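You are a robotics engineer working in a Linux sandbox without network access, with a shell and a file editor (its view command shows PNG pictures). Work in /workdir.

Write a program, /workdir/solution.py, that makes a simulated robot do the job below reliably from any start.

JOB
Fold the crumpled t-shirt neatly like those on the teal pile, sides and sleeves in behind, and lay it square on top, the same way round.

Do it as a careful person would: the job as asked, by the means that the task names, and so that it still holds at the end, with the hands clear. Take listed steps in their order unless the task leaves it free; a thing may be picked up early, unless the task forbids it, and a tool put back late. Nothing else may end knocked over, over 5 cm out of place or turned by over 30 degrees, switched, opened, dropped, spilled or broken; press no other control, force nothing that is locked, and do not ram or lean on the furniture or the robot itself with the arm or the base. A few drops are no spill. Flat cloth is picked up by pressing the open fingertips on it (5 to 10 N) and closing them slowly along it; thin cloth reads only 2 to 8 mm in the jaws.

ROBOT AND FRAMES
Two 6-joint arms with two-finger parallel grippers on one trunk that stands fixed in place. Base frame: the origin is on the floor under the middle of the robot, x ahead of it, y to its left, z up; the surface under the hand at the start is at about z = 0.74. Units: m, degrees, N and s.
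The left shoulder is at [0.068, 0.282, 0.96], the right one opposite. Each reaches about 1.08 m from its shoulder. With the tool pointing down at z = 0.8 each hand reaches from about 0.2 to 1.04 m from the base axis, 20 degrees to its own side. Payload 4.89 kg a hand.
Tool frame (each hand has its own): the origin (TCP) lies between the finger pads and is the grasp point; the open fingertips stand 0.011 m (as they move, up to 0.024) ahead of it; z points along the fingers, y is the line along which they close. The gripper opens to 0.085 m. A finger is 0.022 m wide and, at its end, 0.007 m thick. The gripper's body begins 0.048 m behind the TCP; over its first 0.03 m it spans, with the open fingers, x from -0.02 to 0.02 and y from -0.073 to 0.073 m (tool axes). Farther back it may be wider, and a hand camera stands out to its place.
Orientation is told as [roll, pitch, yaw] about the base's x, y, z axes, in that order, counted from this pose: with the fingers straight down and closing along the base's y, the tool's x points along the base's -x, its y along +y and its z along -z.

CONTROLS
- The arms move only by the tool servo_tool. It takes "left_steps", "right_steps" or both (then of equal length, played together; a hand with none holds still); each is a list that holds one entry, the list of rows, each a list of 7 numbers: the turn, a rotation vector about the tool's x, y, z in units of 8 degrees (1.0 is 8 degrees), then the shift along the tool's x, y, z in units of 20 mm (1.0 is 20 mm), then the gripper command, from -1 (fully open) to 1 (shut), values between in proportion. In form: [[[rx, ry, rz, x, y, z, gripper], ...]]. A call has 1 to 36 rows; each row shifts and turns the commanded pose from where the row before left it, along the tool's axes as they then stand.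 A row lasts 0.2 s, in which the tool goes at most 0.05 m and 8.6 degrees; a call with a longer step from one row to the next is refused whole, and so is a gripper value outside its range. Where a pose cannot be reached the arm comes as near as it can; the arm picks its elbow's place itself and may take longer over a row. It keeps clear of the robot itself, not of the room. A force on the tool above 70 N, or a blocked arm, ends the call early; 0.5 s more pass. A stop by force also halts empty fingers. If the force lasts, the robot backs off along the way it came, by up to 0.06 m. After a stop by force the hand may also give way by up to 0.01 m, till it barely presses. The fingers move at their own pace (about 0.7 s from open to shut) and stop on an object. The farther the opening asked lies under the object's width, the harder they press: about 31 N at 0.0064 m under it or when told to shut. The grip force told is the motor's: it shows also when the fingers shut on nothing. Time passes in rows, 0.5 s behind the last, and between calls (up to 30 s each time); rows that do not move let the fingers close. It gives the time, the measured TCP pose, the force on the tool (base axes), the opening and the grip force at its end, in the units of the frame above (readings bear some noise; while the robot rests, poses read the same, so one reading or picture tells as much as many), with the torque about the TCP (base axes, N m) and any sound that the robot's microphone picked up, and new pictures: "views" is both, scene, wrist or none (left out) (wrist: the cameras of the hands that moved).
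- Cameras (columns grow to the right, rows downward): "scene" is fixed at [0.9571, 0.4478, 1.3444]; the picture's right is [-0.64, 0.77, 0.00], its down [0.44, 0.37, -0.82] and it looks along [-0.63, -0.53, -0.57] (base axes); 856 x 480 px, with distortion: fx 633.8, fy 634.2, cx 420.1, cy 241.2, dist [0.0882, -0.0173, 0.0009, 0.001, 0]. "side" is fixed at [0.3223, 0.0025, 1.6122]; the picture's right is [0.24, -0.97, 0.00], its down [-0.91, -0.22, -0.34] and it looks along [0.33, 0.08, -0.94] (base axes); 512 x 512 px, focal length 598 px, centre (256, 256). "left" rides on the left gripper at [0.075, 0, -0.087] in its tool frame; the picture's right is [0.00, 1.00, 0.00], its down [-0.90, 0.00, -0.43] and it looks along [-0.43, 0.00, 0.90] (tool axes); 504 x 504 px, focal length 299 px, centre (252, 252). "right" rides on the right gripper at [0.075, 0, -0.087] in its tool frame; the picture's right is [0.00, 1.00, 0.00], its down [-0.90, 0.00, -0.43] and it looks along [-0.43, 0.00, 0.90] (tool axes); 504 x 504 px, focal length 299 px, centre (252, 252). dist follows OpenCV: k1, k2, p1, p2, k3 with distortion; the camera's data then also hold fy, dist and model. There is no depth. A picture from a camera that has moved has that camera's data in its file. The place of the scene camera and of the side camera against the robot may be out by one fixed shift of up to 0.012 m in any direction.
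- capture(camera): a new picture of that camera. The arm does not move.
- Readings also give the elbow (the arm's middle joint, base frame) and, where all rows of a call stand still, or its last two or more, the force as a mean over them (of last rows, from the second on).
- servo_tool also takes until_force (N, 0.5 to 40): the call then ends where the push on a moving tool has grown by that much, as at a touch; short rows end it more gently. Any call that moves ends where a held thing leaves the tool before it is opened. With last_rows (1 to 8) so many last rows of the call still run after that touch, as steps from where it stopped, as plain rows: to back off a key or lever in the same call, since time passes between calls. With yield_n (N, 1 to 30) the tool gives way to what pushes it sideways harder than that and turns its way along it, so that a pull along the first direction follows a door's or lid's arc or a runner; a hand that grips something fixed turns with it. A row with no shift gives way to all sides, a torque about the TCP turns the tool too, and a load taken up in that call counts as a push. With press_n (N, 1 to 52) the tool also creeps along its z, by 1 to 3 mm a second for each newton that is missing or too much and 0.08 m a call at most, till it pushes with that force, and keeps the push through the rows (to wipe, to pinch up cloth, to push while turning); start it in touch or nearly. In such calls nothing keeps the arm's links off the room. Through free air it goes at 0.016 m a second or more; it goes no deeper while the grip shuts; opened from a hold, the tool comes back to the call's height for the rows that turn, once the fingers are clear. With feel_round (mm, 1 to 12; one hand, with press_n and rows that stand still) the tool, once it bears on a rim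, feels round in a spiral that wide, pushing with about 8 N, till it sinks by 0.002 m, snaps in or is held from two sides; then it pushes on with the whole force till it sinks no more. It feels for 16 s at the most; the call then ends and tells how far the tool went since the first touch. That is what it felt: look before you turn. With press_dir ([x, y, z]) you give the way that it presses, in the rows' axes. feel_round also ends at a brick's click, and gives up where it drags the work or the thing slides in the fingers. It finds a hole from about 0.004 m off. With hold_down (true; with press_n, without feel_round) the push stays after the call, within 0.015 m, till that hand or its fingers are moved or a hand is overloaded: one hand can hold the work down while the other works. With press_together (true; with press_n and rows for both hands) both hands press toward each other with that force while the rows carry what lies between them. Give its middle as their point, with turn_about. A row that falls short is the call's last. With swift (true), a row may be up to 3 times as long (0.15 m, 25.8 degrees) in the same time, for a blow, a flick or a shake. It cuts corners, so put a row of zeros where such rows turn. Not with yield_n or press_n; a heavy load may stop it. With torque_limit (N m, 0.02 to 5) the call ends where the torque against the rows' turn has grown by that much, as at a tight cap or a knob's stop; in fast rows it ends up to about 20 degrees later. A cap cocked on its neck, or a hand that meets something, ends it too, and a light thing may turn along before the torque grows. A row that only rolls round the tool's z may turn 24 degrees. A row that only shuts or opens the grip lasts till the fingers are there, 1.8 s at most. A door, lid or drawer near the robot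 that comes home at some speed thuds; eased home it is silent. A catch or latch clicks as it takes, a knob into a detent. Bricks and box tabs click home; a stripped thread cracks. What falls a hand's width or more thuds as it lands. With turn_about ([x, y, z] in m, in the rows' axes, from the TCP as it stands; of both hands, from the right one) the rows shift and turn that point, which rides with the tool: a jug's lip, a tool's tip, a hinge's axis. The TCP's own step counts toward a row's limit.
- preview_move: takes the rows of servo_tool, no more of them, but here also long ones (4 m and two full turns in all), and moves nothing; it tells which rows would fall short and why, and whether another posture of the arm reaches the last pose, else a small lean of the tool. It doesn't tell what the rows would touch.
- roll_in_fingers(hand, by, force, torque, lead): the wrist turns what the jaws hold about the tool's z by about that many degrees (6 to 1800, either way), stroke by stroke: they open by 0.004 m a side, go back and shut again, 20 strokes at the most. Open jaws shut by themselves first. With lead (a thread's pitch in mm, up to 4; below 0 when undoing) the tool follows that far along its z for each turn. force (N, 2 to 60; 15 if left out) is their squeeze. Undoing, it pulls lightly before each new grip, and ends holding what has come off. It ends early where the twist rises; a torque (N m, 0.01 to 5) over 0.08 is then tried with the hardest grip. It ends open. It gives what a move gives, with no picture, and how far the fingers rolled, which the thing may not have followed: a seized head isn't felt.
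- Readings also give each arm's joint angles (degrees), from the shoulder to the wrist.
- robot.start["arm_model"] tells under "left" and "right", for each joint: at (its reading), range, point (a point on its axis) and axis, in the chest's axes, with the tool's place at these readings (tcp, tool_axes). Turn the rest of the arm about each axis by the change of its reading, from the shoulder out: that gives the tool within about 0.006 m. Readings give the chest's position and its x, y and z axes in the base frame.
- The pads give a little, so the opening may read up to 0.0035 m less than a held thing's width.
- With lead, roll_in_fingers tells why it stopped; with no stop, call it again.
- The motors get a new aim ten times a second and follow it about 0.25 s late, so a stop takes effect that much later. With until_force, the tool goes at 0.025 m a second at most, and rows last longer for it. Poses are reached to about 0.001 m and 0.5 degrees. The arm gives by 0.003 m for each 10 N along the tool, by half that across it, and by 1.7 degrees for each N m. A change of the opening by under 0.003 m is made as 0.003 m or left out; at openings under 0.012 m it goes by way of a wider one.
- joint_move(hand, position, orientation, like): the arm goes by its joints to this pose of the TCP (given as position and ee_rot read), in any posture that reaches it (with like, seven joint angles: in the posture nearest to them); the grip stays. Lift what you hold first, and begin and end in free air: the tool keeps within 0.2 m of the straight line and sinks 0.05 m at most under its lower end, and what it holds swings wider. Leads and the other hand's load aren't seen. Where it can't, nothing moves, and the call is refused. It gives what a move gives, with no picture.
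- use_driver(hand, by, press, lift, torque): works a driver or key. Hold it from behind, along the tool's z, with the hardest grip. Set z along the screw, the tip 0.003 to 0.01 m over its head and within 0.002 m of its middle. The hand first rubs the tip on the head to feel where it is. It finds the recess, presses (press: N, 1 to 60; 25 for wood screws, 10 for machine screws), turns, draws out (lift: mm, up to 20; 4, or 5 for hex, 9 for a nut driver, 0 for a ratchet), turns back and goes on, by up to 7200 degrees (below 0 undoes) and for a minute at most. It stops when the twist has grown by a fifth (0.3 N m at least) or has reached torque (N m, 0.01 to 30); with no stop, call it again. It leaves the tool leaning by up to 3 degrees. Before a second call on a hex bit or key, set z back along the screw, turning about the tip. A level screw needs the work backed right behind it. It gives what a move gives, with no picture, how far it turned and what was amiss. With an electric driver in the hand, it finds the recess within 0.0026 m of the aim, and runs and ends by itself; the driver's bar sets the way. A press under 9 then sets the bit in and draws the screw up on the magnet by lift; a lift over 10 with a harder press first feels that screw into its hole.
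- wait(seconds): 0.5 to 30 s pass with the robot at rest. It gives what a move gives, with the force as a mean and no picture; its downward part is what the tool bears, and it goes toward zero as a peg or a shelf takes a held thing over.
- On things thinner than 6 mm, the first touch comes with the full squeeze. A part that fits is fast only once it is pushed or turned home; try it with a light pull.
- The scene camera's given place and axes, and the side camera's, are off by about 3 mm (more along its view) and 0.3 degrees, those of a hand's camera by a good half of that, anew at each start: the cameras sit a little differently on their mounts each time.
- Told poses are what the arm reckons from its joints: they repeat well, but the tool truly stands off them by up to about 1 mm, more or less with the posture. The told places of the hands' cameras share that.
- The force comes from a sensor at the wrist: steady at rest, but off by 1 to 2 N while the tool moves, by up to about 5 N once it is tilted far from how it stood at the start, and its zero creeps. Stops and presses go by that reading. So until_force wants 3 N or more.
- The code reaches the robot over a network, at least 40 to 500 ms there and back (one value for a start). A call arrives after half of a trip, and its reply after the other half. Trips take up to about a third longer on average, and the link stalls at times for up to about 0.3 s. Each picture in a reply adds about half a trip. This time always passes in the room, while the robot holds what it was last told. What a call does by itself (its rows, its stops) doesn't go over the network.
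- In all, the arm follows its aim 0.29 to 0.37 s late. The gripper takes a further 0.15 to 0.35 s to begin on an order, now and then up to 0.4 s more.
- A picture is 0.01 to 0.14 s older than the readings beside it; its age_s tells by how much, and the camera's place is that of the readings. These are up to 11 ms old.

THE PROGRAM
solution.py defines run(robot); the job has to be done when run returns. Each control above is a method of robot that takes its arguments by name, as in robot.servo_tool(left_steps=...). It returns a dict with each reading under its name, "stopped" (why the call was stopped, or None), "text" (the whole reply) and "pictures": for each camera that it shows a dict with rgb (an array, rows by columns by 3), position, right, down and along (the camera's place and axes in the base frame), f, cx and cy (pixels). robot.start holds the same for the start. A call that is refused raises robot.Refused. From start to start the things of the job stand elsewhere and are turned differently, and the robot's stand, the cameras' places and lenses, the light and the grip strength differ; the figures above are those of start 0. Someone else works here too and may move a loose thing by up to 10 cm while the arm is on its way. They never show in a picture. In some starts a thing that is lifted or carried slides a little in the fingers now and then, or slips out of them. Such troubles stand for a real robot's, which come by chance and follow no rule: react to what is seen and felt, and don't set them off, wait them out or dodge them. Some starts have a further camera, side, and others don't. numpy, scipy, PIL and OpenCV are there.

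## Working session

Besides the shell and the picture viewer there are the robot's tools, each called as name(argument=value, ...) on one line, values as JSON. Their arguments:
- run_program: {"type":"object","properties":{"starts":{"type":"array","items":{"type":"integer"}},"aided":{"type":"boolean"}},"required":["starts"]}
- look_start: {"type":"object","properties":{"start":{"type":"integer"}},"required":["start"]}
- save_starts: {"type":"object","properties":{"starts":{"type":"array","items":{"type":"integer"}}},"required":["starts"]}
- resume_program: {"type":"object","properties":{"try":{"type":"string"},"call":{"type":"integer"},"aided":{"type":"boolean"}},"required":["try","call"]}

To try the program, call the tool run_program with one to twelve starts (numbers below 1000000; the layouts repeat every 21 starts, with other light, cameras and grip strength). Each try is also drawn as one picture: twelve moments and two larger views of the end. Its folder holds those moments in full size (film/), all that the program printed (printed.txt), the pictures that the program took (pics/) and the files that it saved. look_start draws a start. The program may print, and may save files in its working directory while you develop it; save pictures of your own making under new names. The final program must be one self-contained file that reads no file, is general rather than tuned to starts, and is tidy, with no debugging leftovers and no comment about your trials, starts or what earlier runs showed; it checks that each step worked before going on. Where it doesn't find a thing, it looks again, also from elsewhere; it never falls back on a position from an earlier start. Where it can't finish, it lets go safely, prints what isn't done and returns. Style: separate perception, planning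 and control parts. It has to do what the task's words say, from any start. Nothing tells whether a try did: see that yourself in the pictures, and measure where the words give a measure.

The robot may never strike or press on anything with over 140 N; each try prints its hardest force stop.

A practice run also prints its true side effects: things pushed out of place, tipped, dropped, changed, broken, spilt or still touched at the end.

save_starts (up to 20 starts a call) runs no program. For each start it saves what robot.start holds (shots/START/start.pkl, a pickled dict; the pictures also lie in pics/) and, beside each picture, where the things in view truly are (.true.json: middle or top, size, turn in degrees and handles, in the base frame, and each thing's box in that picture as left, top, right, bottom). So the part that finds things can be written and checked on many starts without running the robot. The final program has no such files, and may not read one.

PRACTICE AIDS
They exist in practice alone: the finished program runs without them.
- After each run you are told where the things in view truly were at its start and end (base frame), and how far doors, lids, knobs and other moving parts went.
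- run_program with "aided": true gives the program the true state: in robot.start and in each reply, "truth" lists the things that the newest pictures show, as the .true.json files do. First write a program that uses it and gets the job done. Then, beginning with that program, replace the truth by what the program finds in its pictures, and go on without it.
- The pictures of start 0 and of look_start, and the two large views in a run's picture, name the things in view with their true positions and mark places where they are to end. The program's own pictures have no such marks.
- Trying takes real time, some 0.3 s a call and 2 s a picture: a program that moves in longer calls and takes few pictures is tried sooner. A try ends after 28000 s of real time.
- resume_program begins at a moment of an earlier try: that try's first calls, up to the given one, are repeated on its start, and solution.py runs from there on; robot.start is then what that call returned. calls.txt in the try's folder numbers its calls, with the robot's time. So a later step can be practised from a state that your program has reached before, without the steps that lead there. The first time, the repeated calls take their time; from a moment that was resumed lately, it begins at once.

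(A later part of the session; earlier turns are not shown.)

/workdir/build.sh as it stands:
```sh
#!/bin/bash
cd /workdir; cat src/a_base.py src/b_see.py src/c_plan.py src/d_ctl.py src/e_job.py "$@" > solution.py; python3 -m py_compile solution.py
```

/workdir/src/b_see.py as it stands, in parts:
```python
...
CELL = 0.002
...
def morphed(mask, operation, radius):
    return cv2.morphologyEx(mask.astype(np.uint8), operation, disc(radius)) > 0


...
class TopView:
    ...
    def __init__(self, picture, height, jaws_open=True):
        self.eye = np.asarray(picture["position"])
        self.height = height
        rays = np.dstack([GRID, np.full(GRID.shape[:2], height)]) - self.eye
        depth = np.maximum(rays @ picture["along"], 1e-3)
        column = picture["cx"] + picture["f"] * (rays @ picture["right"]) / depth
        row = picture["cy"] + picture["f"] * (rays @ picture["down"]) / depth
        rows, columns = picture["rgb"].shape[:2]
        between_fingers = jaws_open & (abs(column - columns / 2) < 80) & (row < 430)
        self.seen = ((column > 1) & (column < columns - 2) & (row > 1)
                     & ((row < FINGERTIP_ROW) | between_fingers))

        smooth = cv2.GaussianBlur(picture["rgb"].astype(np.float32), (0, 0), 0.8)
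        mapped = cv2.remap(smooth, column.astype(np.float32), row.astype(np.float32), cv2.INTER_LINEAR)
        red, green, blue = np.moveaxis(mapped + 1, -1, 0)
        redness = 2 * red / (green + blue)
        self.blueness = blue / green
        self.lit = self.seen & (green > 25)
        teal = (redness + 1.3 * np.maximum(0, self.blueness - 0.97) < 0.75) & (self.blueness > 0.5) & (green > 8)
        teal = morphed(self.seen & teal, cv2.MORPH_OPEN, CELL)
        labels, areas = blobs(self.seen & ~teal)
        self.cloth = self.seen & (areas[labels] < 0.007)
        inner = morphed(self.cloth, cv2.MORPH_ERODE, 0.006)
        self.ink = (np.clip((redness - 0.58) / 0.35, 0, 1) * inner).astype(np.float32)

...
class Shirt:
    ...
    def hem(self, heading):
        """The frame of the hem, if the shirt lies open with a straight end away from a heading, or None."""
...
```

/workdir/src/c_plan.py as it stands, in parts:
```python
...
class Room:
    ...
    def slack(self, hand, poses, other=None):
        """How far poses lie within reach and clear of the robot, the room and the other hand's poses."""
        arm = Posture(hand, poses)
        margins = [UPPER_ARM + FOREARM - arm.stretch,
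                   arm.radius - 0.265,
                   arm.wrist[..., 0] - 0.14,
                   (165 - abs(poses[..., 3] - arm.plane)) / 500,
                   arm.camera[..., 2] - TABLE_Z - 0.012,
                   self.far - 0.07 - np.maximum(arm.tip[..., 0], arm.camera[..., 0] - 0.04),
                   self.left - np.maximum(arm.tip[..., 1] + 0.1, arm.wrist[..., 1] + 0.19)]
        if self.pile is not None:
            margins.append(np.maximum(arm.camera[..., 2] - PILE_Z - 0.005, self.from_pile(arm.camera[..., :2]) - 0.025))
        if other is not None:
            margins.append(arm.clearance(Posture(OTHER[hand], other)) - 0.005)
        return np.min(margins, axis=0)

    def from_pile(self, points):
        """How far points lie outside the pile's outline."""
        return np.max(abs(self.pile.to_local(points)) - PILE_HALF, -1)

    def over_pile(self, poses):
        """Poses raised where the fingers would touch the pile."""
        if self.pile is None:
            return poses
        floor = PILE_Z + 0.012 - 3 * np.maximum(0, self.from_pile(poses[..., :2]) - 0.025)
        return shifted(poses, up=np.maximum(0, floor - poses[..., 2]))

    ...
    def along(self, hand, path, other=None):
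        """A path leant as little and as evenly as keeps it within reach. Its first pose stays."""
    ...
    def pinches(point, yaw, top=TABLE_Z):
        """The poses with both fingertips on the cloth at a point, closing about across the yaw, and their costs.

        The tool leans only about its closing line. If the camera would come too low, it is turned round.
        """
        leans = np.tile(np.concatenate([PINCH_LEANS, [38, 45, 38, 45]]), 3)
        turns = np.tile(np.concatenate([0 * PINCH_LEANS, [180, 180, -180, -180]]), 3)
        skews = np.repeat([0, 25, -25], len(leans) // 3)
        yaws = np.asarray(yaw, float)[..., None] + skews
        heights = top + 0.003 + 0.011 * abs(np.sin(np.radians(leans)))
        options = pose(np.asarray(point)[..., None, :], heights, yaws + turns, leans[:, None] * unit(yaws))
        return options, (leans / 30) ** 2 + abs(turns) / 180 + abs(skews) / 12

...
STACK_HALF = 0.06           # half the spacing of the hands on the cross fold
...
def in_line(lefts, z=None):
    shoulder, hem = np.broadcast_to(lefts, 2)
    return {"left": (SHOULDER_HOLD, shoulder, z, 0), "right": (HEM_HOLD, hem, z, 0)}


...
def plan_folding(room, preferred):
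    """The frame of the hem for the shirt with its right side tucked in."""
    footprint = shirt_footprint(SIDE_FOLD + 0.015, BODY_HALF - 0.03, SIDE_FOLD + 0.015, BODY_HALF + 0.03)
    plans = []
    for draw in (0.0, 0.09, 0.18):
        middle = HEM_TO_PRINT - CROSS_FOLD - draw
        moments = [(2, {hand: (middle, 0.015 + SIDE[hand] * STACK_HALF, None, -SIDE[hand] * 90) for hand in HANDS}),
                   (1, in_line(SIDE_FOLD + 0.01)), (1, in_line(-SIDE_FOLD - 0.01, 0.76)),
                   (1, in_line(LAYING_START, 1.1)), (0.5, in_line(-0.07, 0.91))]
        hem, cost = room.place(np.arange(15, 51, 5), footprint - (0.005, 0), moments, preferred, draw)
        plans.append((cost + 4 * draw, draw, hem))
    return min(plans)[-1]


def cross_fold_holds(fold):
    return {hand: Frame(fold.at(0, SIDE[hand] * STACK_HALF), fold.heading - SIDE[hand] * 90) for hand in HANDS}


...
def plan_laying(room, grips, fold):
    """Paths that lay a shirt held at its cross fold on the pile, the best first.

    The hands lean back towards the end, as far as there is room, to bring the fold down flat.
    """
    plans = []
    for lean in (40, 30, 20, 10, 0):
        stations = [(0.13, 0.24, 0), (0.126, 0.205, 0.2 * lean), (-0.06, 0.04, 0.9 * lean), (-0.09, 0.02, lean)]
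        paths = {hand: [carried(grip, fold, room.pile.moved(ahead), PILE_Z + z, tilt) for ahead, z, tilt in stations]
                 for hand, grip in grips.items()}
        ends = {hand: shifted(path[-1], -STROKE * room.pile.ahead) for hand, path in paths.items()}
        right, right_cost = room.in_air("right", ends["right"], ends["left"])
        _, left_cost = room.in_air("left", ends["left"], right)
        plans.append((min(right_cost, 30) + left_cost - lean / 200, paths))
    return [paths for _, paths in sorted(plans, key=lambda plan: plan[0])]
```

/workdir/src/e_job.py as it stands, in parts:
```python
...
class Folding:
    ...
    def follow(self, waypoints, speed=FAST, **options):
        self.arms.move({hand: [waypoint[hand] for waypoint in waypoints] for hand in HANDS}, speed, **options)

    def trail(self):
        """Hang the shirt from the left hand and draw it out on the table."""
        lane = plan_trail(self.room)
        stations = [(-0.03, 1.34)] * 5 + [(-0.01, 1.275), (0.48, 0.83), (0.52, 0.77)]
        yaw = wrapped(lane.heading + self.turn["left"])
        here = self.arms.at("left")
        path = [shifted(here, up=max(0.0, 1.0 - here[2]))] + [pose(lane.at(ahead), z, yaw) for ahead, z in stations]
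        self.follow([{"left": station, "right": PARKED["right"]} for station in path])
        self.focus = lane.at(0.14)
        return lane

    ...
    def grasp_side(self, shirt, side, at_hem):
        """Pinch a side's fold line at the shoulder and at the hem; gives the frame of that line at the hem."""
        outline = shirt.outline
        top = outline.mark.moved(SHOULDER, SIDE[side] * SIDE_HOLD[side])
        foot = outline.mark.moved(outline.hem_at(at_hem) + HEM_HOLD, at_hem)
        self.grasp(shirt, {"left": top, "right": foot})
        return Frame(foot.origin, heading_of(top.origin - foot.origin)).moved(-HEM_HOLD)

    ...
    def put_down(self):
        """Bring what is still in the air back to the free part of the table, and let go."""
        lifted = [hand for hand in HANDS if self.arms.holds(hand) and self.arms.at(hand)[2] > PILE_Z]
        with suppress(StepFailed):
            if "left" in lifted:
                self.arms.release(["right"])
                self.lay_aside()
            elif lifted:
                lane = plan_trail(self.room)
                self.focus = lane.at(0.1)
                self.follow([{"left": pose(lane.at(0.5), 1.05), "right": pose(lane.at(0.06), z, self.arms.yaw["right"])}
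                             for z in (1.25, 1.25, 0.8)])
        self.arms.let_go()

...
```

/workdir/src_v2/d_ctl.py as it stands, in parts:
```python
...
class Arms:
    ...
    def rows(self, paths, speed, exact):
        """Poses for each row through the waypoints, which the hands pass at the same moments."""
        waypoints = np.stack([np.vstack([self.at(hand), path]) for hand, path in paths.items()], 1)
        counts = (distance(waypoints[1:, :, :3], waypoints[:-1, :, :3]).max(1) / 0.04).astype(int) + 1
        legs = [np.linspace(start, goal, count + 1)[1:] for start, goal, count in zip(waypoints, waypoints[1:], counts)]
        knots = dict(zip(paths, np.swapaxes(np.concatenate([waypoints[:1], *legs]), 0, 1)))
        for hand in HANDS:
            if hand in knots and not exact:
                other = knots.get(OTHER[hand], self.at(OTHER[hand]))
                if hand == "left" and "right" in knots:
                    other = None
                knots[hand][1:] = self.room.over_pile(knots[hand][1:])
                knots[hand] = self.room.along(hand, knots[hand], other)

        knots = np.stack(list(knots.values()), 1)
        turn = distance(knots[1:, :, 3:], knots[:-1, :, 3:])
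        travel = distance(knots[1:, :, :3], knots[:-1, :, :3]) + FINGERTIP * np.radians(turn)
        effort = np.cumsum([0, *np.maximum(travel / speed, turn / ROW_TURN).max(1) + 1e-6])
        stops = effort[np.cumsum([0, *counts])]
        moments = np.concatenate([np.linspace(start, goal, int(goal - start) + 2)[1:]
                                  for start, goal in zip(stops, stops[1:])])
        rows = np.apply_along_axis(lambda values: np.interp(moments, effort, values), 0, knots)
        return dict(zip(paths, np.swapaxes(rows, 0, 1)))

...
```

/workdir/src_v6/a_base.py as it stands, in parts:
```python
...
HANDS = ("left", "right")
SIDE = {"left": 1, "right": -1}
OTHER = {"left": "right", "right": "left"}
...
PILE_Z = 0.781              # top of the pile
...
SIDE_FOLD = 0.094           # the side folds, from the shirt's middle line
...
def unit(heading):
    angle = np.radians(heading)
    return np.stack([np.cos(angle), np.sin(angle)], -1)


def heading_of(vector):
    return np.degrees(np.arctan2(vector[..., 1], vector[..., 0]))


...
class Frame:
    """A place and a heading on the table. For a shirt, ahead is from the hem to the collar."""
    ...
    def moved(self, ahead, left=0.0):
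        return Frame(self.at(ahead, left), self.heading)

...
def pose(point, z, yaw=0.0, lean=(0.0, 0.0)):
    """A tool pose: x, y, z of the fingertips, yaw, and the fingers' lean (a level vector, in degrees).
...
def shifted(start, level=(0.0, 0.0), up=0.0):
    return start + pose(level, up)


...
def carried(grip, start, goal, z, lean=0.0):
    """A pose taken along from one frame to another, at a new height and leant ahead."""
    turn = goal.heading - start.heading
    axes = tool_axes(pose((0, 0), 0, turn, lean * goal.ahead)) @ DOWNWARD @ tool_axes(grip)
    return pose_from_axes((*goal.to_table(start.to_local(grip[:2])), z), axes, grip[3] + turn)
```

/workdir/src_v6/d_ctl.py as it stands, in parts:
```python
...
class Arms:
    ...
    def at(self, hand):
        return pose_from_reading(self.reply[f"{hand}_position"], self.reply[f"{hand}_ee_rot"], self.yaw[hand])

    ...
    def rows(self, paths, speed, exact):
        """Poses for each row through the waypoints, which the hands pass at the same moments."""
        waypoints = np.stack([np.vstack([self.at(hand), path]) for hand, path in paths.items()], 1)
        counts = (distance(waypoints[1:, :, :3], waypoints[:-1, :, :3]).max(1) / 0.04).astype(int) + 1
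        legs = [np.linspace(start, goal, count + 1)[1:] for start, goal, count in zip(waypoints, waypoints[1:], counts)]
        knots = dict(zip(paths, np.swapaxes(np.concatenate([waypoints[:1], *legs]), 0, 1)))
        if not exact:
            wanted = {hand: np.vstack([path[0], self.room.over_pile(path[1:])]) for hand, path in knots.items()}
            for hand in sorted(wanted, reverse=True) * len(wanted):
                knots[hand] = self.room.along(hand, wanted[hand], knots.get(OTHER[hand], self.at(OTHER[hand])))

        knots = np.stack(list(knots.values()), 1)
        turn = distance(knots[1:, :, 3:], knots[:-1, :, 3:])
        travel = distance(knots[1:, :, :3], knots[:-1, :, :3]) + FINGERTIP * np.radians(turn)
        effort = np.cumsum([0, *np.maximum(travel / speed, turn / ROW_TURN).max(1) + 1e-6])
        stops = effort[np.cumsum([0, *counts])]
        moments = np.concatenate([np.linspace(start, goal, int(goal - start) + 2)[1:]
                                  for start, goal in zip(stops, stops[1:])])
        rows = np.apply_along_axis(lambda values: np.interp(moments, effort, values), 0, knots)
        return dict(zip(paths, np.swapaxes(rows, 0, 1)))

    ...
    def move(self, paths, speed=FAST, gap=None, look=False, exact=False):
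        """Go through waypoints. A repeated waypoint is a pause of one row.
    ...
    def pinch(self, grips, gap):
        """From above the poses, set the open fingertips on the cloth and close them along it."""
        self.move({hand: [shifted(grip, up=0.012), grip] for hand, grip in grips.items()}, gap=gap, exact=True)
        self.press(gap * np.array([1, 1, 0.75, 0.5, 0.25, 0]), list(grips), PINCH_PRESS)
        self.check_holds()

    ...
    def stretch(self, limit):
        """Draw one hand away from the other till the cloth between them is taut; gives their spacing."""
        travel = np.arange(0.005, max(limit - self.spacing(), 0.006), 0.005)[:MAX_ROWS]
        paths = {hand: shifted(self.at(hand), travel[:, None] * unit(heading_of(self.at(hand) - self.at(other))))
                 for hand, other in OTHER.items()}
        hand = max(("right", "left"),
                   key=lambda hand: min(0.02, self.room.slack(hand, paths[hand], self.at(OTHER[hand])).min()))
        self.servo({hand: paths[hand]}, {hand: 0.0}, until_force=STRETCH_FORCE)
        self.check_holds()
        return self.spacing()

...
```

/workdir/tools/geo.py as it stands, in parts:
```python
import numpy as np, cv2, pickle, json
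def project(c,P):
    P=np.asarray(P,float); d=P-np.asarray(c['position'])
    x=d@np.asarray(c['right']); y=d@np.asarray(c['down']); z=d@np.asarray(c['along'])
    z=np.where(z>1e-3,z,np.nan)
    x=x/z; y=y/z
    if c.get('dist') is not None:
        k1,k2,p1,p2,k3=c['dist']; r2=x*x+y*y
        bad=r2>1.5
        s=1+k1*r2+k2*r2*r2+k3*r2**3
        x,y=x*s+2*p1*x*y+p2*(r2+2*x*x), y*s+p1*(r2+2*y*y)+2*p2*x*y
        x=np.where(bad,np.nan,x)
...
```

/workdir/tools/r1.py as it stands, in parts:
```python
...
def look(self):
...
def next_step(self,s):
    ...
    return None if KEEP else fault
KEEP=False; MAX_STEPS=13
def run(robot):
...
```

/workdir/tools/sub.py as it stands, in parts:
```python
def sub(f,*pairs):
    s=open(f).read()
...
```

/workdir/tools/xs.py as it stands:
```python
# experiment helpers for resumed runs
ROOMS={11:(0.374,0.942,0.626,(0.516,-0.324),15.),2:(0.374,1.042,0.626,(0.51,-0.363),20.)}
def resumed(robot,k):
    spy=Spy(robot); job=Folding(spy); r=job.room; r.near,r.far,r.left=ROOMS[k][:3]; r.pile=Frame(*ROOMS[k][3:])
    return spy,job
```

```bash
cd /workdir; cat > /tmp/e.py <<'E'
import sys; sys.path.insert(0,'tools')
from sub import sub
sub('src/b_see.py',
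'''        teal = (redness + 1.3 * np.maximum(0, self.blueness - 0.97) < 0.75) & (self.blueness > 0.5) & (green > 8)
        teal = morphed(self.seen & teal, cv2.MORPH_OPEN, CELL)
''','''        teal = (redness + 1.3 * np.maximum(0, self.blueness - 0.97) < 0.75) & (self.blueness > 0.5)
        teal = morphed(self.seen & teal & (green > 8), cv2.MORPH_OPEN, CELL)
''')
sub('src/c_plan.py',
'''            margins.append(np.maximum(arm.camera[..., 2] - PILE_Z - 0.005, self.from_pile(arm.camera[..., :2]) - 0.025))
''','''            above, beside = arm.camera[..., 2] - PILE_Z, self.from_pile(arm.camera[..., :2])
            margins.append(np.maximum(above - 0.005, beside - 0.025))
''',
'''"""The poses with both fingertips on the cloth at a point, closing about across the yaw, and their costs.
''','''"""The poses with both fingertips on a point, closing about across the yaw, and their costs.
''',
'''        moments = [(2, {hand: (middle, 0.015 + SIDE[hand] * STACK_HALF, None, -SIDE[hand] * 90) for hand in HANDS}),
                   (1, in_line(SIDE_FOLD + 0.01)), (1, in_line(-SIDE_FOLD - 0.01, 0.76)),
''','''        holds = {hand: (middle, 0.015 + SIDE[hand] * STACK_HALF, None, -SIDE[hand] * 90) for hand in HANDS}
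        moments = [(2, holds), (1, in_line(SIDE_FOLD + 0.01)), (1, in_line(-SIDE_FOLD - 0.01, 0.76)),
''',
'''    return {hand: Frame(fold.at(0, SIDE[hand] * STACK_HALF), fold.heading - SIDE[hand] * 90) for hand in HANDS}
''','''    return {hand: Frame(fold.at(0, side * STACK_HALF), fold.heading - side * 90)
            for hand, side in SIDE.items()}
''',
'''        stations = [(0.13, 0.24, 0), (0.126, 0.205, 0.2 * lean), (-0.06, 0.04, 0.9 * lean), (-0.09, 0.02, lean)]
        paths = {hand: [carried(grip, fold, room.pile.moved(ahead), PILE_Z + z, tilt) for ahead, z, tilt in stations]
                 for hand, grip in grips.items()}
''','''        paths = {hand: [carried(grip, fold, room.pile.moved(ahead), PILE_Z + z, share * lean)
                        for ahead, z, share in stations] for hand, grip in grips.items()}
''',
'''    plans = []
    for lean in (40''','''    stations = [(0.13, 0.24, 0), (0.126, 0.205, 0.2), (-0.06, 0.04, 0.9), (-0.09, 0.02, 1)]
    plans = []
    for lean in (40''')
sub('src/d_ctl.py',
'''        legs = [np.linspace(start, goal, count + 1)[1:] for start, goal, count in zip(waypoints, waypoints[1:], counts)]
''','''        legs = [np.linspace(start, goal, count + 1)[1:]
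                for start, goal, count in zip(waypoints, waypoints[1:], counts)]
''',
'''            wanted = {hand: np.vstack([path[0], self.room.over_pile(path[1:])]) for hand, path in knots.items()}
''','''            wanted = {hand: np.vstack([path[0], self.room.over_pile(path[1:])])
                      for hand, path in knots.items()}
''',
'''                knots[hand] = self.room.along(hand, wanted[hand], knots.get(OTHER[hand], self.at(OTHER[hand])))
''','''                other = knots.get(OTHER[hand], self.at(OTHER[hand]))
                knots[hand] = self.room.along(hand, wanted[hand], other)
''',
'''        self.move({hand: [shifted(grip, up=0.012), grip] for hand, grip in grips.items()}, gap=gap, exact=True)
''','''        descents = {hand: [shifted(grip, up=0.012), grip] for hand, grip in grips.items()}
        self.move(descents, gap=gap, exact=True)
''',
'''        paths = {hand: shifted(self.at(hand), travel[:, None] * unit(heading_of(self.at(hand) - self.at(other))))
                 for hand, other in OTHER.items()}
''','''        leftward = travel[:, None] * unit(heading_of(self.at("left") - self.at("right")))
        paths = {hand: shifted(self.at(hand), SIDE[hand] * leftward) for hand in HANDS}
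''')
sub('src/e_job.py',
'''        path = [shifted(here, up=max(0.0, 1.0 - here[2]))] + [pose(lane.at(ahead), z, yaw) for ahead, z in stations]
''','''        path = [shifted(here, up=max(0.0, 1.0 - here[2]))]
        path += [pose(lane.at(ahead), z, yaw) for ahead, z in stations]
''',
'''"""Pinch a side's fold line at the shoulder and at the hem; gives the frame of that line at the hem."""''',
'''"""Pinch a side's fold line at the shoulder and at the hem; gives that line's frame at the hem."""''',
'''                self.follow([{"left": pose(lane.at(0.5), 1.05), "right": pose(lane.at(0.06), z, self.arms.yaw["right"])}
                             for z in (1.25, 1.25, 0.8)])
''','''                path = [pose(lane.at(0.06), z, self.arms.yaw["right"]) for z in (1.25, 1.25, 0.8)]
                self.follow([{"left": pose(lane.at(0.5), 1.05), "right": station} for station in path])
''')
E
python3 /tmp/e.py; ./build.sh src/z_dev.py tools/r1.py;  awk 'length>110{print FILENAME":"FNR": "$0}' src/[a-e]_*.py; time python3 tools/fake.py 2>&1 | cut -c1-200 | tail -70
```

```text
== layout 0 t 138
PLAN ([0.448, -0.009], 25.0)
== layout 1 t 152
PLAN ([0.608, 0.15], 25.0)
STEP draw_nearer draw 0.08
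== layout 2 t 140
PLAN ([0.454, -0.07], 30.0)
== layout 3 t 141
PLAN ([0.498, 0.171], 25.0)
== layout 4 t 153
PLAN ([0.598, 0.2], 25.0)
STEP draw_nearer draw 0.11
== layout 5 t 143
PLAN ([0.444, -0.05], 25.0)
== layout 6 t 153
PLAN ([0.568, 0.23], 35.0)
STEP draw_nearer draw 0.13
== layout 7 t 142
PLAN ([0.508, -0.07], 30.0)
== layout 8 t 152
PLAN ([0.648, 0.119], 25.0)
STEP draw_nearer draw 0.10
== layout 9 t 139
PLAN ([0.454, 0.02], 30.0)
== layout 10 t 138
PLAN ([0.508, 0.121], 25.0)
== layout 11 t 139
PLAN ([0.454, -0.07], 30.0)
== layout 12 t 139
PLAN ([0.558, 0.069], 30.0)
== layout 13 t 152
PLAN ([0.488, 0.23], 25.0)
STEP draw_nearer draw 0.05
== layout 14 t 153
PLAN ([0.618, 0.08], 30.0)
STEP draw_nearer draw 0.06
== layout 15 t 139
PLAN ([0.454, -0.061], 30.0)
== layout 16 t 152
PLAN ([0.558, 0.149], 25.0)
STEP draw_nearer draw 0.04
== layout 17 t 154
PLAN ([0.598, 0.29], 25.0)
STEP draw_nearer draw 0.17
== layout 18 t 141
PLAN ([0.454, -0.07], 30.0)
== layout 19 t 140
PLAN ([0.458, -0.07], 30.0)
real	9m38.693s
user	7m1.941s
sys	2m44.795s
```

```bash
cd /workdir; sed -n '68,73p' runs/031_start22/calls.txt | cut -c1-150; cat >> tools/xs.py <<'E'
ROOMS[1]=(0.536,1.296,0.878,(0.719,-0.076),-2.0)
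E
cat > tools/x3.py <<'E'
def run(robot):
    spy,job=resumed(robot,1); job.focus=np.array([0.72,0.22])
    shirt=job.look(); step=job.next_step(shirt)
    try: step(shirt)
    except StepFailed as f: print('FAILED',f); job.put_down()
    print('.'*1500)
E
./build.sh src/z_dev.py tools/r1.py tools/xs.py tools/x3.py
```

```text
68 338.3 s servo_tool
69 341.3 s servo_tool
70 344.7 s servo_tool
71 349.8 s servo_tool
72 352.0 s servo_tool
73 357.8 s servo_tool
```

resume_program(try="031_start22", call=69, aided=true)

```text
start 22: the program ran to its end; ended at 398 s after 13 calls; force stops 0; side effects: none; picture: runs/032_start22/film.png
truly, at the start (base frame, m): teal t-shirt middle [0.838, 0.317, 0.766], its own corners (two of the hem, then the upper outer ends) [[0.778, 0.314, 0.746], [0.819, 0.349, 0.742], [0.836, 0.282, 0.741], [0.886, 0.455, 0.747]], the middle of its top edge [0.889, 0.339, 0.742], 20% lying open; folded teal t-shirt middle [0.716, -0.076, 0.771], turned -92.0 degrees; folded teal t-shirt middle [0.725, -0.074, 0.75], turned -94.0 degrees
truly, at the end (base frame, m): teal t-shirt middle [0.711, -0.083, 0.8], its own corners (two of the hem, then the upper outer ends) [[0.802, -0.075, 0.785], [0.805, -0.173, 0.783], [0.766, -0.045, 0.789], [0.779, -0.104, 0.813]], the middle of its top edge [0.829, -0.081, 0.786], 26% lying open; folded teal t-shirt middle [0.716, -0.076, 0.771], turned -92.0 degrees; folded teal t-shirt middle [0.725, -0.074, 0.75], turned -94.0 degrees
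 r [0.754, 0.157, 0.769] [0, 0, 117] F7 g7.3 
[8] stack/grasp_cross_fold/pinch/press t=378.7 real=242 l [0.693, 0.28, 0.766] [0, 0, -64] F5 g4.6 | r [0.754, 0.157, 0.769] [0, 0, 117] F6 g7.3 
[9] stack t=384.8 real=294 l [0.846, 0.004, 1.058] [11, -5, -92] F1 g4.6 | r [0.846, -0.144, 1.059] [0, 0, 88] F1 g6.6 
HOVER ([0.721, -0.074], -1.5)
HOVER ([0.721, -0.078], -1.5)
[11] stack t=390.5 real=348 l [0.616, 0.008, 0.82] [40, 0, -92] F2 g4.6 | r [0.611, -0.134, 0.822] [-40, 0, 88] F1 g6.6 
[12] stack/release t=393.5 real=370 l [0.587, 0.009, 0.89] [40, 0, -92] F2 g22.4 | r [0.58, -0.133, 0.891] [-40, 0, 88] F2 g21.7 
[13] stack/inspect t=397.6 real=376 l [0.481, 0.361, 1.124] [0, 0, 0] F0 g85.1 | r [0.732, -0.077, 1.175] [0, 3, 0] F1 g85.1 
INSPECT True pile ([0.719, -0.076], -2.0) print ([0.002, -0.004], np.float64(2.0)) extent [-0.12  -0.115] [0.118 0.111] None
WIDTHS [(0.087, -0.089, 0.176), (0.093, -0.095, 0.188), (0.1, -0.102, 0.202), (0.108, -0.112, 0.22), (0.109, -0.115, 0.224)]
.........................................................................................................................................................................................................................................................................................................................................................................................................................................................................................................................................................................................................................................................................................................................................................................................................................................................................................................................................................................................................................................................................................................................................................................................................................................................................................................................................................................................................................................................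...................................................................................................
```

```bash
cd /workdir; cat runs/032_start22/printed.txt | cut -c1-200 | head -14; python3 tools/ends.py 032_start22 031_start21 031_start40
```

```text
[1] look/look t=344.6 real=6 l [0.67, 0.219, 1.305] [0, 0, 0] F1 g85.1 | r [0.732, -0.075, 1.174] [0, 4, 0] F0 g85.1 
ROOM 0.536 1.296 0.878
SHIRT area 0.078 whole True mark ([0.842, 0.266], 25.5) hem None corners [[0.558, 0.036], [0.536, 0.214]] pile ([0.719, -0.076], -2.0)
  OUTLINE collar 0.113 length 0.350 spread True | left print 0.091 hem 0.086 min 0.085 out 0.007 tucked True | right print 0.081 hem 0.088 min 0.081 out 0.003 tucked True
STEP stack 
[2] stack/grasp_cross_fold/grasp t=349.9 real=14 l [0.701, 0.264, 0.868] [0, 0, -64] F1 g80.5 | r [0.752, 0.154, 0.868] [-6, -1, 116] F0 g80.1 
[3] stack/grasp_cross_fold/grasp/pinch t=352.0 real=20 l [0.7, 0.263, 0.768] [0, 0, -64] F1 g80.5 | r [0.754, 0.156, 0.768] [0, 0, 117] F0 g80.1 
[4] stack/grasp_cross_fold/grasp/pinch/press t=362.0 real=104 l [0.7, 0.263, 0.767] [0, 0, -64] F5 g3.8 | r [0.754, 0.157, 0.769] [0, 0, 117] F6 g7.3 
[5] stack/grasp_cross_fold/unpinch/press t=365.3 real=136 l [0.7, 0.263, 0.762] [0, 0, -64] F1 g80.1 | r [0.754, 0.157, 0.769] [0, 0, 117] F6 g7.3 
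[6] stack/grasp_cross_fold/unpinch t=366.7 real=148 l [0.7, 0.263, 0.842] [0, 0, -64] F1 g80.1 | r [0.754, 0.157, 0.769] [0, 0, 117] F6 g7.3 
[7] stack/grasp_cross_fold/pinch t=368.2 real=160 l [0.692, 0.28, 0.768] [0, 0, -64] F1 g80.1 | r [0.754, 0.157, 0.769] [0, 0, 117] F7 g7.3 
[8] stack/grasp_cross_fold/pinch/press t=378.7 real=242 l [0.693, 0.28, 0.766] [0, 0, -64] F5 g4.6 | r [0.754, 0.157, 0.769] [0, 0, 117] F6 g7.3 
[9] stack t=384.8 real=294 l [0.846, 0.004, 1.058] [11, -5, -92] F1 g4.6 | r [0.846, -0.144, 1.059] [0, 0, 88] F1 g6.6 
HOVER ([0.721, -0.074], -1.5)
```

View /workdir/view/a.jpg

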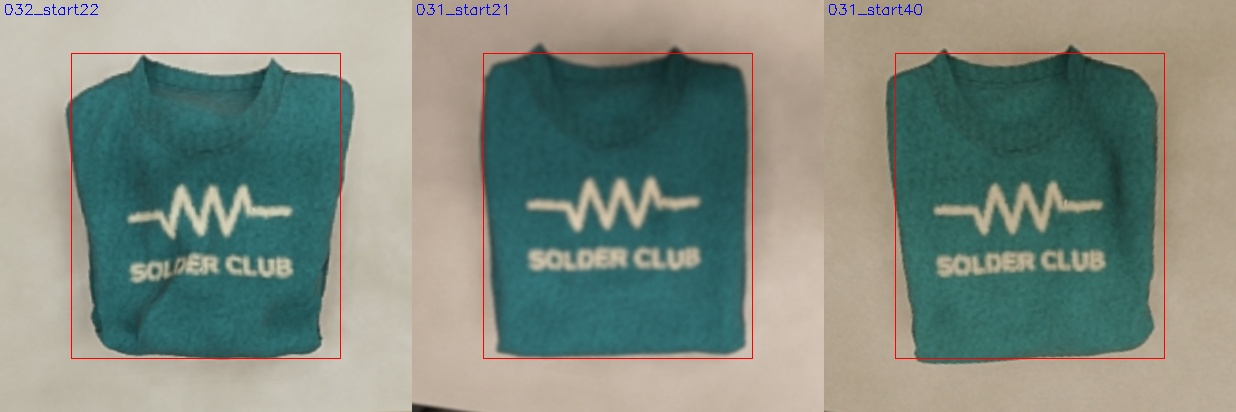

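View /workdir/runs/032_start22/film.png

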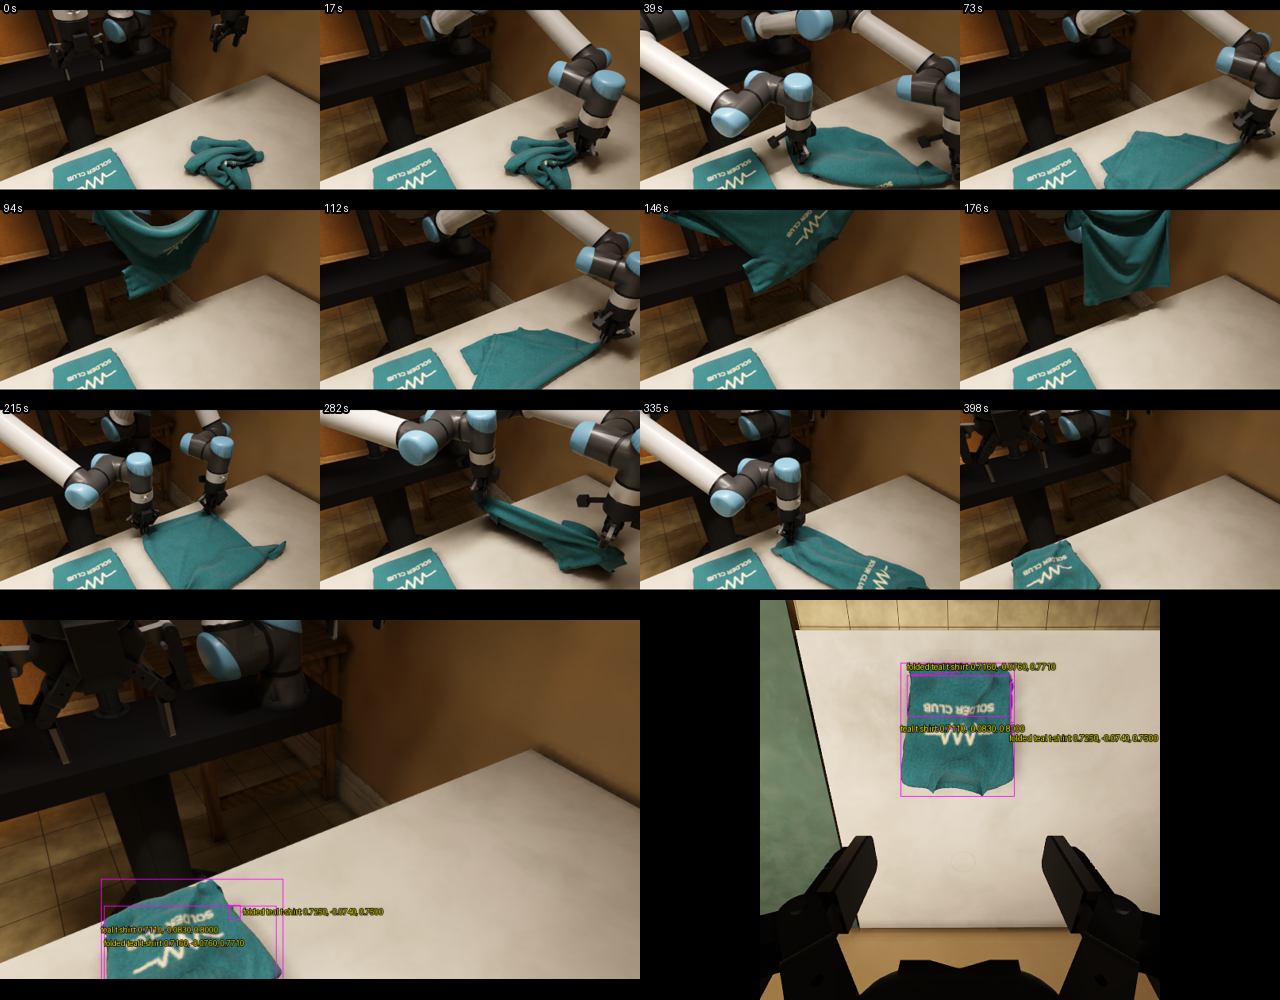

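```bash
cd /workdir; cp -r src src_v7; sed -i 's/KEEP=False; MAX_STEPS=13/KEEP=False; LAST_FRESH_START=560/' tools/r1.py; ./build.sh src/z_dev.py tools/r1.py
```

```text
(no output)
```

run_program(starts=[43,46,47,49,50,51,53,55,56,57,61,62])

```text
start 43: the program ran to its end; ended at 215 s after 54 calls; force stops 0; side effects: none; picture: runs/033_start43/film.png
truly, at the start (base frame, m): teal t-shirt middle [0.838, 0.317, 0.766], its own corners (two of the hem, then the upper outer ends) [[0.778, 0.314, 0.746], [0.819, 0.349, 0.742], [0.836, 0.282, 0.741], [0.886, 0.455, 0.747]], the middle of its top edge [0.889, 0.339, 0.742], 20% lying open; folded teal t-shirt middle [0.716, -0.076, 0.771], turned -92.0 degrees; folded teal t-shirt middle [0.725, -0.074, 0.75], turned -94.0 degrees
truly, at the end (base frame, m): teal t-shirt middle [0.713, -0.073, 0.795], its own corners (two of the hem, then the upper outer ends) [[0.82, -0.042, 0.786], [0.799, -0.127, 0.806], [0.767, -0.052, 0.794], [0.779, -0.101, 0.8]], the middle of its top edge [0.827, -0.063, 0.783], 28% lying open; folded teal t-shirt middle [0.716, -0.076, 0.771], turned -92.0 degrees; folded teal t-shirt middle [0.725, -0.074, 0.75], turned -94.0 degrees
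/grasp_cross_fold/grasp/pinch/press t=196.7 real=1609 l [0.692, 0.285, 0.769] [0, 0, -65] F6 g8.3 | r [0.742, 0.177, 0.768] [0, 0, 115] F7 g7.7 
[50] work/stack t=202.8 real=1710 l [0.844, -0.013, 1.056] [11, -5, -92] F1 g7.0 | r [0.845, -0.142, 1.058] [0, 0, 88] F1 g6.7 
HOVER ([0.717, -0.074], -1.5)
HOVER None
[52] work/stack t=207.9 real=1786 l [0.614, -0.008, 0.821] [40, 0, -92] F1 g6.7 | r [0.61, -0.133, 0.821] [-40, 0, 88] F2 g6.7 
[53] work/stack/release t=210.8 real=1815 l [0.583, -0.007, 0.89] [40, 0, -92] F1 g22.1 | r [0.579, -0.131, 0.89] [-40, 0, 88] F2 g22.1 
[54] work/stack/inspect t=214.7 real=1819 l [0.479, 0.359, 1.127] [0, 0, 0] F0 g84.8 | r [0.728, -0.075, 1.176] [0, 4, 0] F1 g84.8 
INSPECT True pile ([0.717, -0.074], -2.0) print ([0.012, 0.002], np.float64(0.5)) extent [-0.12  -0.108] [0.115 0.111] None
WIDTHS [(0.097, -0.091, 0.188), (0.099, -0.093, 0.192), (0.104, -0.102, 0.206), (0.11, -0.108, 0.218), (0.111, -0.103, 0.214)]
The t-shirt lies folded on the pile.
.........................................................................................................................................................................................................................................................................................................................................................................................................................................................................................................................................................................................................................................................................................................................................................................................................................................................................................................................................................................................................................................................................................................................................................................................................................................................................................................................................................................................................................................................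...................................................................................................

start 46: the program ran to its end; ended at 569 s after 135 calls; force stops 0; side effects: none; picture: runs/033_start46/film.png
truly, at the start (base frame, m): teal t-shirt middle [0.853, 0.307, 0.767], its own corners (two of the hem, then the upper outer ends) [[0.796, 0.289, 0.746], [0.827, 0.333, 0.742], [0.859, 0.272, 0.741], [0.866, 0.452, 0.747]], the middle of its top edge [0.897, 0.341, 0.742], 20% lying open; folded teal t-shirt middle [0.816, 0.041, 0.771], turned -63.0 degrees; folded teal t-shirt middle [0.823, 0.05, 0.75], turned -66.0 degrees
truly, at the end (base frame, m): teal t-shirt middle [0.856, 0.407, 0.758], its own corners (two of the hem, then the upper outer ends) [[0.835, 0.419, 0.744], [0.713, 0.26, 0.742], [0.696, 0.294, 0.749], [1.074, 0.539, 0.746]], the middle of its top edge [0.873, 0.462, 0.751], 33% lying open; folded teal t-shirt middle [0.814, 0.037, 0.771], turned -57.0 degrees; folded teal t-shirt middle [0.819, 0.047, 0.75], turned -61.0 degrees
trail t=549.9 real=3372 l [0.614, 0.211, 1.322] [0, 0, -110] F1 g3.6 | r [0.48, -0.36, 1.124] [0, 0, 0] F0 g40.5 
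[131] work/shake_out/trail t=556.0 real=3401 l [1.014, 0.55, 0.795] [10, 15, -139] F1 g3.6 | r [0.48, -0.36, 1.126] [0, 0, 0] F0 g40.5 
[132] work/shake_out/glance t=559.0 real=3416 l [1.014, 0.55, 0.794] [10, 15, -139] F1 g3.6 | r [0.616, 0.045, 1.302] [15, -5, -1] F1 g84.7 
[133] work/shake_out/release t=561.9 real=3425 l [1.015, 0.55, 0.864] [10, 15, -139] F1 g35.5 | r [0.616, 0.045, 1.302] [15, -5, -1] F0 g84.7 
[134] work/look/look t=566.9 real=3429 l [0.7, 0.307, 1.305] [0, 2, 0] F1 g85.1 | r [0.724, 0.028, 1.175] [0, -7, 0] F1 g84.7 
[135] work/look/look t=569.0 real=3431 l [0.693, 0.387, 1.365] [0, -8, 0] F1 g85.1 | r [0.702, 0.038, 1.174] [0, -9, 0] F1 g84.7 
ROOM 0.532 1.288 0.930
SHIRT area 0.055 whole True mark None hem None corners [[0.698, 0.24], [0.682, 0.37]] pile ([0.816, 0.038], 31.5)
STEP shake_out 
Not done: the t-shirt does not lie folded on the pile.
............................................................................................................................................................................................................................................................................................................................................................................................................................................................................................................................................................................................................................................................................................................................................................................................................................................................................................................................................................................................................................................................................................................................................................................................................................................................................................................................................................................................................................................................................................................................................................

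start 47: the program ran to its end; ended at 198 s after 48 calls; force stops 0; side effects: none; picture: runs/033_start47/film.png
truly, at the start (base frame, m): teal t-shirt middle [0.613, -0.003, 0.766], its own corners (two of the hem, then the upper outer ends) [[0.568, -0.043, 0.746], [0.578, 0.01, 0.742], [0.633, -0.032, 0.741], [0.565, 0.135, 0.747]], the middle of its top edge [0.639, 0.046, 0.742], 21% lying open; folded teal t-shirt middle [0.637, -0.415, 0.771], turned -98.0 degrees; folded teal t-shirt middle [0.646, -0.419, 0.75], turned -100.0 degrees
truly, at the end (base frame, m): teal t-shirt middle [0.632, -0.414, 0.797], its own corners (two of the hem, then the upper outer ends) [[0.739, -0.388, 0.786], [0.744, -0.472, 0.796], [0.659, -0.387, 0.801], [0.646, -0.457, 0.794]], the middle of its top edge [0.747, -0.422, 0.799], 26% lying open; folded teal t-shirt middle [0.637, -0.415, 0.771], turned -98.0 degrees; folded teal t-shirt middle [0.646, -0.419, 0.75], turned -100.0 degrees
rasp_cross_fold/grasp/pinch/press t=178.3 real=1556 l [0.625, 0.119, 0.769] [0, 0, -58] F5 g7.5 | r [0.688, 0.018, 0.769] [0, 0, 122] F7 g7.3 
[44] work/stack t=185.7 real=1658 l [0.76, -0.358, 1.045] [46, -31, -112] F3 g7.3 | r [0.756, -0.496, 1.059] [0, 0, 82] F4 g7.3 
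HOVER None
HOVER ([0.64, -0.417], -8.0)
[46] work/stack t=190.9 real=1735 l [0.542, -0.337, 0.82] [40, 0, -98] F0 g7.3 | r [0.525, -0.46, 0.819] [-40, 0, 82] F2 g6.7 
[47] work/stack/release t=193.6 real=1766 l [0.513, -0.333, 0.89] [40, 0, -98] F1 g22.0 | r [0.494, -0.456, 0.888] [-40, 0, 82] F2 g22.0 
[48] work/stack/inspect t=198.1 real=1771 l [0.479, 0.36, 1.125] [0, 0, 0] F1 g85.3 | r [0.712, -0.414, 1.174] [0, 10, 0] F0 g85.3 
INSPECT True pile ([0.636, -0.415], -8.0) print ([0.005, -0.003], np.float64(0.5)) extent [-0.12  -0.108] [0.126 0.098] None
WIDTHS [(0.096, -0.098, 0.195), (0.097, -0.095, 0.193), (0.098, -0.102, 0.201), (0.097, -0.107, 0.204), (0.096, -0.108, 0.204)]
The t-shirt lies folded on the pile.
............................................................................................................................................................................................................................................................................................................................................................................................................................................................................................................................................................................................................................................................................................................................................................................................................................................................................................................................................................................................................................................................................................................................................................................................................................................................................................................................................................................................................................................................................................................................................................

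start 49: the program ran to its end; ended at 192 s after 48 calls; force stops 0; side effects: none; picture: runs/033_start49/film.png
truly, at the start (base frame, m): teal t-shirt middle [0.694, -0.043, 0.766], its own corners (two of the hem, then the upper outer ends) [[0.634, -0.042, 0.746], [0.677, -0.01, 0.742], [0.69, -0.077, 0.741], [0.751, 0.092, 0.747]], the middle of its top edge [0.746, -0.024, 0.742], 21% lying open; folded teal t-shirt middle [0.72, -0.367, 0.771], turned -73.0 degrees; folded teal t-shirt middle [0.73, -0.354, 0.75], turned -75.0 degrees
truly, at the end (base frame, m): teal t-shirt middle [0.72, -0.363, 0.795], its own corners (two of the hem, then the upper outer ends) [[0.816, -0.305, 0.786], [0.847, -0.415, 0.789], [0.769, -0.34, 0.797], [0.776, -0.368, 0.805]], the middle of its top edge [0.82, -0.31, 0.787], 28% lying open; folded teal t-shirt middle [0.72, -0.367, 0.771], turned -73.0 degrees; folded teal t-shirt middle [0.73, -0.354, 0.75], turned -75.0 degrees
5 
[43] work/stack/grasp_cross_fold/grasp/pinch/press t=173.2 real=1580 l [0.682, 0.113, 0.769] [0, 0, -59] F6 g6.8 | r [0.744, 0.01, 0.769] [0, 0, 121] F7 g6.5 
[44] work/stack t=179.7 real=1683 l [0.818, -0.259, 1.048] [24, -35, -81] F3 g6.8 | r [0.868, -0.386, 1.059] [1, 0, 107] F4 g6.5 
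HOVER None
HOVER None
[46] work/stack t=184.7 real=1757 l [0.606, -0.335, 0.82] [40, 0, -73] F1 g6.5 | r [0.641, -0.456, 0.82] [-40, 0, 107] F1 g6.5 
[47] work/stack/release t=187.5 real=1789 l [0.578, -0.344, 0.89] [40, 0, -73] F1 g21.6 | r [0.611, -0.465, 0.888] [-46, 2, 106] F2 g22.3 
[48] work/stack/inspect t=192.0 real=1793 l [0.479, 0.36, 1.123] [0, 0, 0] F0 g85.1 | r [0.778, -0.364, 1.175] [0, 8, 0] F1 g84.8 
INSPECT True pile ([0.724, -0.366], 17.0) print ([0.017, 0.014], np.float64(1.5)) extent [-0.116 -0.104] [0.117 0.119] None
WIDTHS [(0.1, -0.093, 0.193), (0.103, -0.094, 0.197), (0.112, -0.099, 0.211), (0.117, -0.103, 0.221), (0.118, -0.103, 0.221)]
The t-shirt lies folded on the pile.
............................................................................................................................................................................................................................................................................................................................................................................................................................................................................................................................................................................................................................................................................................................................................................................................................................................................................................................................................................................................................................................................................................................................................................................................................................................................................................................................................................................................................................................................................................................................................................

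start 50: the program ran to its end; ended at 221 s after 54 calls; force stops 0; side effects: none; picture: runs/033_start50/film.png
truly, at the start (base frame, m): teal t-shirt middle [0.869, 0.24, 0.766], its own corners (two of the hem, then the upper outer ends) [[0.827, 0.196, 0.746], [0.833, 0.25, 0.742], [0.891, 0.213, 0.741], [0.808, 0.373, 0.747]], the middle of its top edge [0.89, 0.291, 0.742], 20% lying open; folded teal t-shirt middle [0.867, -0.072, 0.771], turned -97.0 degrees; folded teal t-shirt middle [0.876, -0.075, 0.75], turned -100.0 degrees
truly, at the end (base frame, m): teal t-shirt middle [0.869, -0.072, 0.794], its own corners (two of the hem, then the upper outer ends) [[0.977, -0.056, 0.802], [0.966, -0.132, 0.794], [0.93, -0.063, 0.791], [0.915, -0.111, 0.793]], the middle of its top edge [0.985, -0.074, 0.792], 28% lying open; folded teal t-shirt middle [0.867, -0.072, 0.771], turned -97.0 degrees; folded teal t-shirt middle [0.876, -0.075, 0.75], turned -100.0 degrees
80.1 
[49] work/stack/grasp_cross_fold/grasp/pinch/press t=202.6 real=1627 l [0.72, 0.236, 0.769] [0, 0, -64] F6 g7.2 | r [0.772, 0.128, 0.768] [0, 0, 116] F5 g6.3 
[50] work/stack t=208.8 real=1711 l [0.986, -0.02, 1.049] [46, -13, -104] F4 g6.9 | r [0.978, -0.153, 1.056] [-22, -9, 84] F2 g6.3 
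HOVER None
HOVER None
[52] work/stack t=213.9 real=1770 l [0.772, 0.005, 0.82] [40, 0, -98] F3 g6.9 | r [0.753, -0.119, 0.82] [-40, 0, 82] F4 g6.0 
[53] work/stack/release t=216.6 real=1796 l [0.742, 0.01, 0.89] [40, 0, -98] F3 g21.6 | r [0.722, -0.114, 0.89] [-40, 0, 82] F3 g21.9 
[54] work/stack/inspect t=220.7 real=1801 l [0.478, 0.36, 1.124] [0, 0, 0] F1 g85.2 | r [0.774, -0.071, 1.175] [0, -7, 0] F1 g84.9 
INSPECT True pile ([0.866, -0.071], -8.0) print ([0.02, 0.001], np.float64(2.5)) extent [-0.121 -0.11 ] [0.119 0.113] None
WIDTHS [(0.092, -0.094, 0.187), (0.093, -0.097, 0.19), (0.102, -0.102, 0.205), (0.113, -0.109, 0.222), (0.112, -0.107, 0.219)]
The t-shirt lies folded on the pile.
............................................................................................................................................................................................................................................................................................................................................................................................................................................................................................................................................................................................................................................................................................................................................................................................................................................................................................................................................................................................................................................................................................................................................................................................................................................................................................................................................................................................................................................................................................................................................................

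start 51: the program ran to its end; ended at 205 s after 48 calls; force stops 0; side effects: none; picture: runs/033_start51/film.png
truly, at the start (base frame, m): teal t-shirt middle [0.542, 0.132, 0.766], its own corners (two of the hem, then the upper outer ends) [[0.487, 0.108, 0.746], [0.513, 0.155, 0.742], [0.552, 0.099, 0.741], [0.538, 0.278, 0.747]], the middle of its top edge [0.581, 0.171, 0.742], 20% lying open; folded teal t-shirt middle [0.488, -0.232, 0.771], turned -59.0 degrees; folded teal t-shirt middle [0.493, -0.224, 0.75], turned -62.0 degrees
truly, at the end (base frame, m): teal t-shirt middle [0.479, -0.24, 0.795], its own corners (two of the hem, then the upper outer ends) [[0.55, -0.134, 0.79], [0.609, -0.231, 0.789], [0.514, -0.201, 0.787], [0.545, -0.248, 0.802]], the middle of its top edge [0.585, -0.184, 0.785], 27% lying open; folded teal t-shirt middle [0.488, -0.232, 0.771], turned -59.0 degrees; folded teal t-shirt middle [0.493, -0.224, 0.75], turned -62.0 degrees
 
[43] work/stack/grasp_cross_fold/grasp/pinch/press t=185.6 real=1471 l [0.631, 0.202, 0.768] [0, 0, -60] F7 g8.8 | r [0.691, 0.098, 0.769] [0, 0, 121] F6 g8.8 
[44] work/stack t=192.0 real=1562 l [0.566, -0.113, 1.057] [0, 0, -60] F1 g8.3 | r [0.63, -0.223, 1.056] [0, 0, 120] F1 g8.1 
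HOVER None
HOVER None
[46] work/stack t=197.3 real=1632 l [0.374, -0.227, 0.826] [10, 0, -60] F1 g8.3 | r [0.434, -0.335, 0.825] [-16, 2, 120] F0 g8.1 
[47] work/stack/release t=199.9 real=1663 l [0.348, -0.241, 0.897] [10, 0, -60] F1 g22.4 | r [0.408, -0.35, 0.895] [-16, 2, 120] F1 g22.1 
[48] work/stack/inspect t=204.4 real=1672 l [0.48, 0.361, 1.122] [0, 0, 0] F1 g85.3 | r [0.56, -0.233, 1.175] [0, 10, 0] F2 g85.3 
INSPECT True pile ([0.486, -0.232], 30.0) print ([0.001, -0.005], np.float64(-0.5)) extent [-0.129 -0.111] [0.117 0.112] None
WIDTHS [(0.092, -0.095, 0.187), (0.094, -0.101, 0.195), (0.1, -0.107, 0.207), (0.101, -0.111, 0.212), (0.112, -0.101, 0.212)]
The t-shirt lies folded on the pile.
............................................................................................................................................................................................................................................................................................................................................................................................................................................................................................................................................................................................................................................................................................................................................................................................................................................................................................................................................................................................................................................................................................................................................................................................................................................................................................................................................................................................................................................................................................................................................................

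start 53: the program ran to its end; ended at 575 s after 157 calls; force stops 0; side effects: pressed on wally- with the arm or base; picture: runs/033_start53/film.png
truly, at the start (base frame, m): teal t-shirt middle [0.415, 0.069, 0.766], its own corners (two of the hem, then the upper outer ends) [[0.363, 0.038, 0.746], [0.383, 0.088, 0.742], [0.429, 0.037, 0.741], [0.393, 0.213, 0.747]], the middle of its top edge [0.449, 0.112, 0.742], 20% lying open; folded teal t-shirt middle [0.517, -0.323, 0.771], turned -74.0 degrees; folded teal t-shirt middle [0.527, -0.31, 0.75], turned -77.0 degrees
truly, at the end (base frame, m): teal t-shirt middle [0.642, 0.097, 0.754], its own corners (two of the hem, then the upper outer ends) [[0.544, 0.076, 0.748], [0.523, -0.07, 0.741], [0.535, -0.101, 0.747], [0.798, 0.31, 0.741]], the middle of its top edge [0.706, 0.091, 0.742], 39% lying open; folded teal t-shirt middle [0.517, -0.323, 0.771], turned -74.0 degrees; folded teal t-shirt middle [0.527, -0.31, 0.75], turned -77.0 degrees
11, 53] F2 g40.0 | r [0.481, -0.36, 1.124] [0, 0, 0] F1 g40.3 
[154] work/put_down/let_go t=568.3 real=3174 l [0.498, 0.358, 1.12] [7, 42, 2] F3 g40.3 | r [0.481, -0.361, 1.124] [0, 0, 0] F1 g40.3 
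[155] work/put_down/let_go t=569.2 real=3174 l [0.498, 0.358, 1.12] [7, 42, 2] F3 g40.3 | r [0.48, -0.359, 1.125] [0, 0, 0] F1 g40.3 
[156] work/put_down/let_go t=570.9 real=3175 l [0.496, 0.358, 1.119] [7, 41, 3] F3 g40.0 | r [0.48, -0.359, 1.125] [0, 0, 0] F0 g40.3 
[157] work/look/look t=575.2 real=3177 l [0.618, 0.108, 1.306] [0, 1, 0] F0 g85.1 | r [0.594, -0.326, 1.174] [0, 10, 0] F0 g85.1 
ROOM 0.372 0.884 0.470
SHIRT area 0.068 whole True mark ([0.694, 0.112], -36.0) hem None corners [[0.522, -0.1], [0.458, 0.084]] pile ([0.52, -0.326], 15.5)
  OUTLINE collar 0.061 length 0.117 spread False | left print 0.178 hem 0.155 min 0.101 out 0.054 tucked False | right print 0.240 hem 0.290 min 0.189 out 0.024 tucked False
STEP shake_out 
Not done: the t-shirt does not lie folded on the pile.
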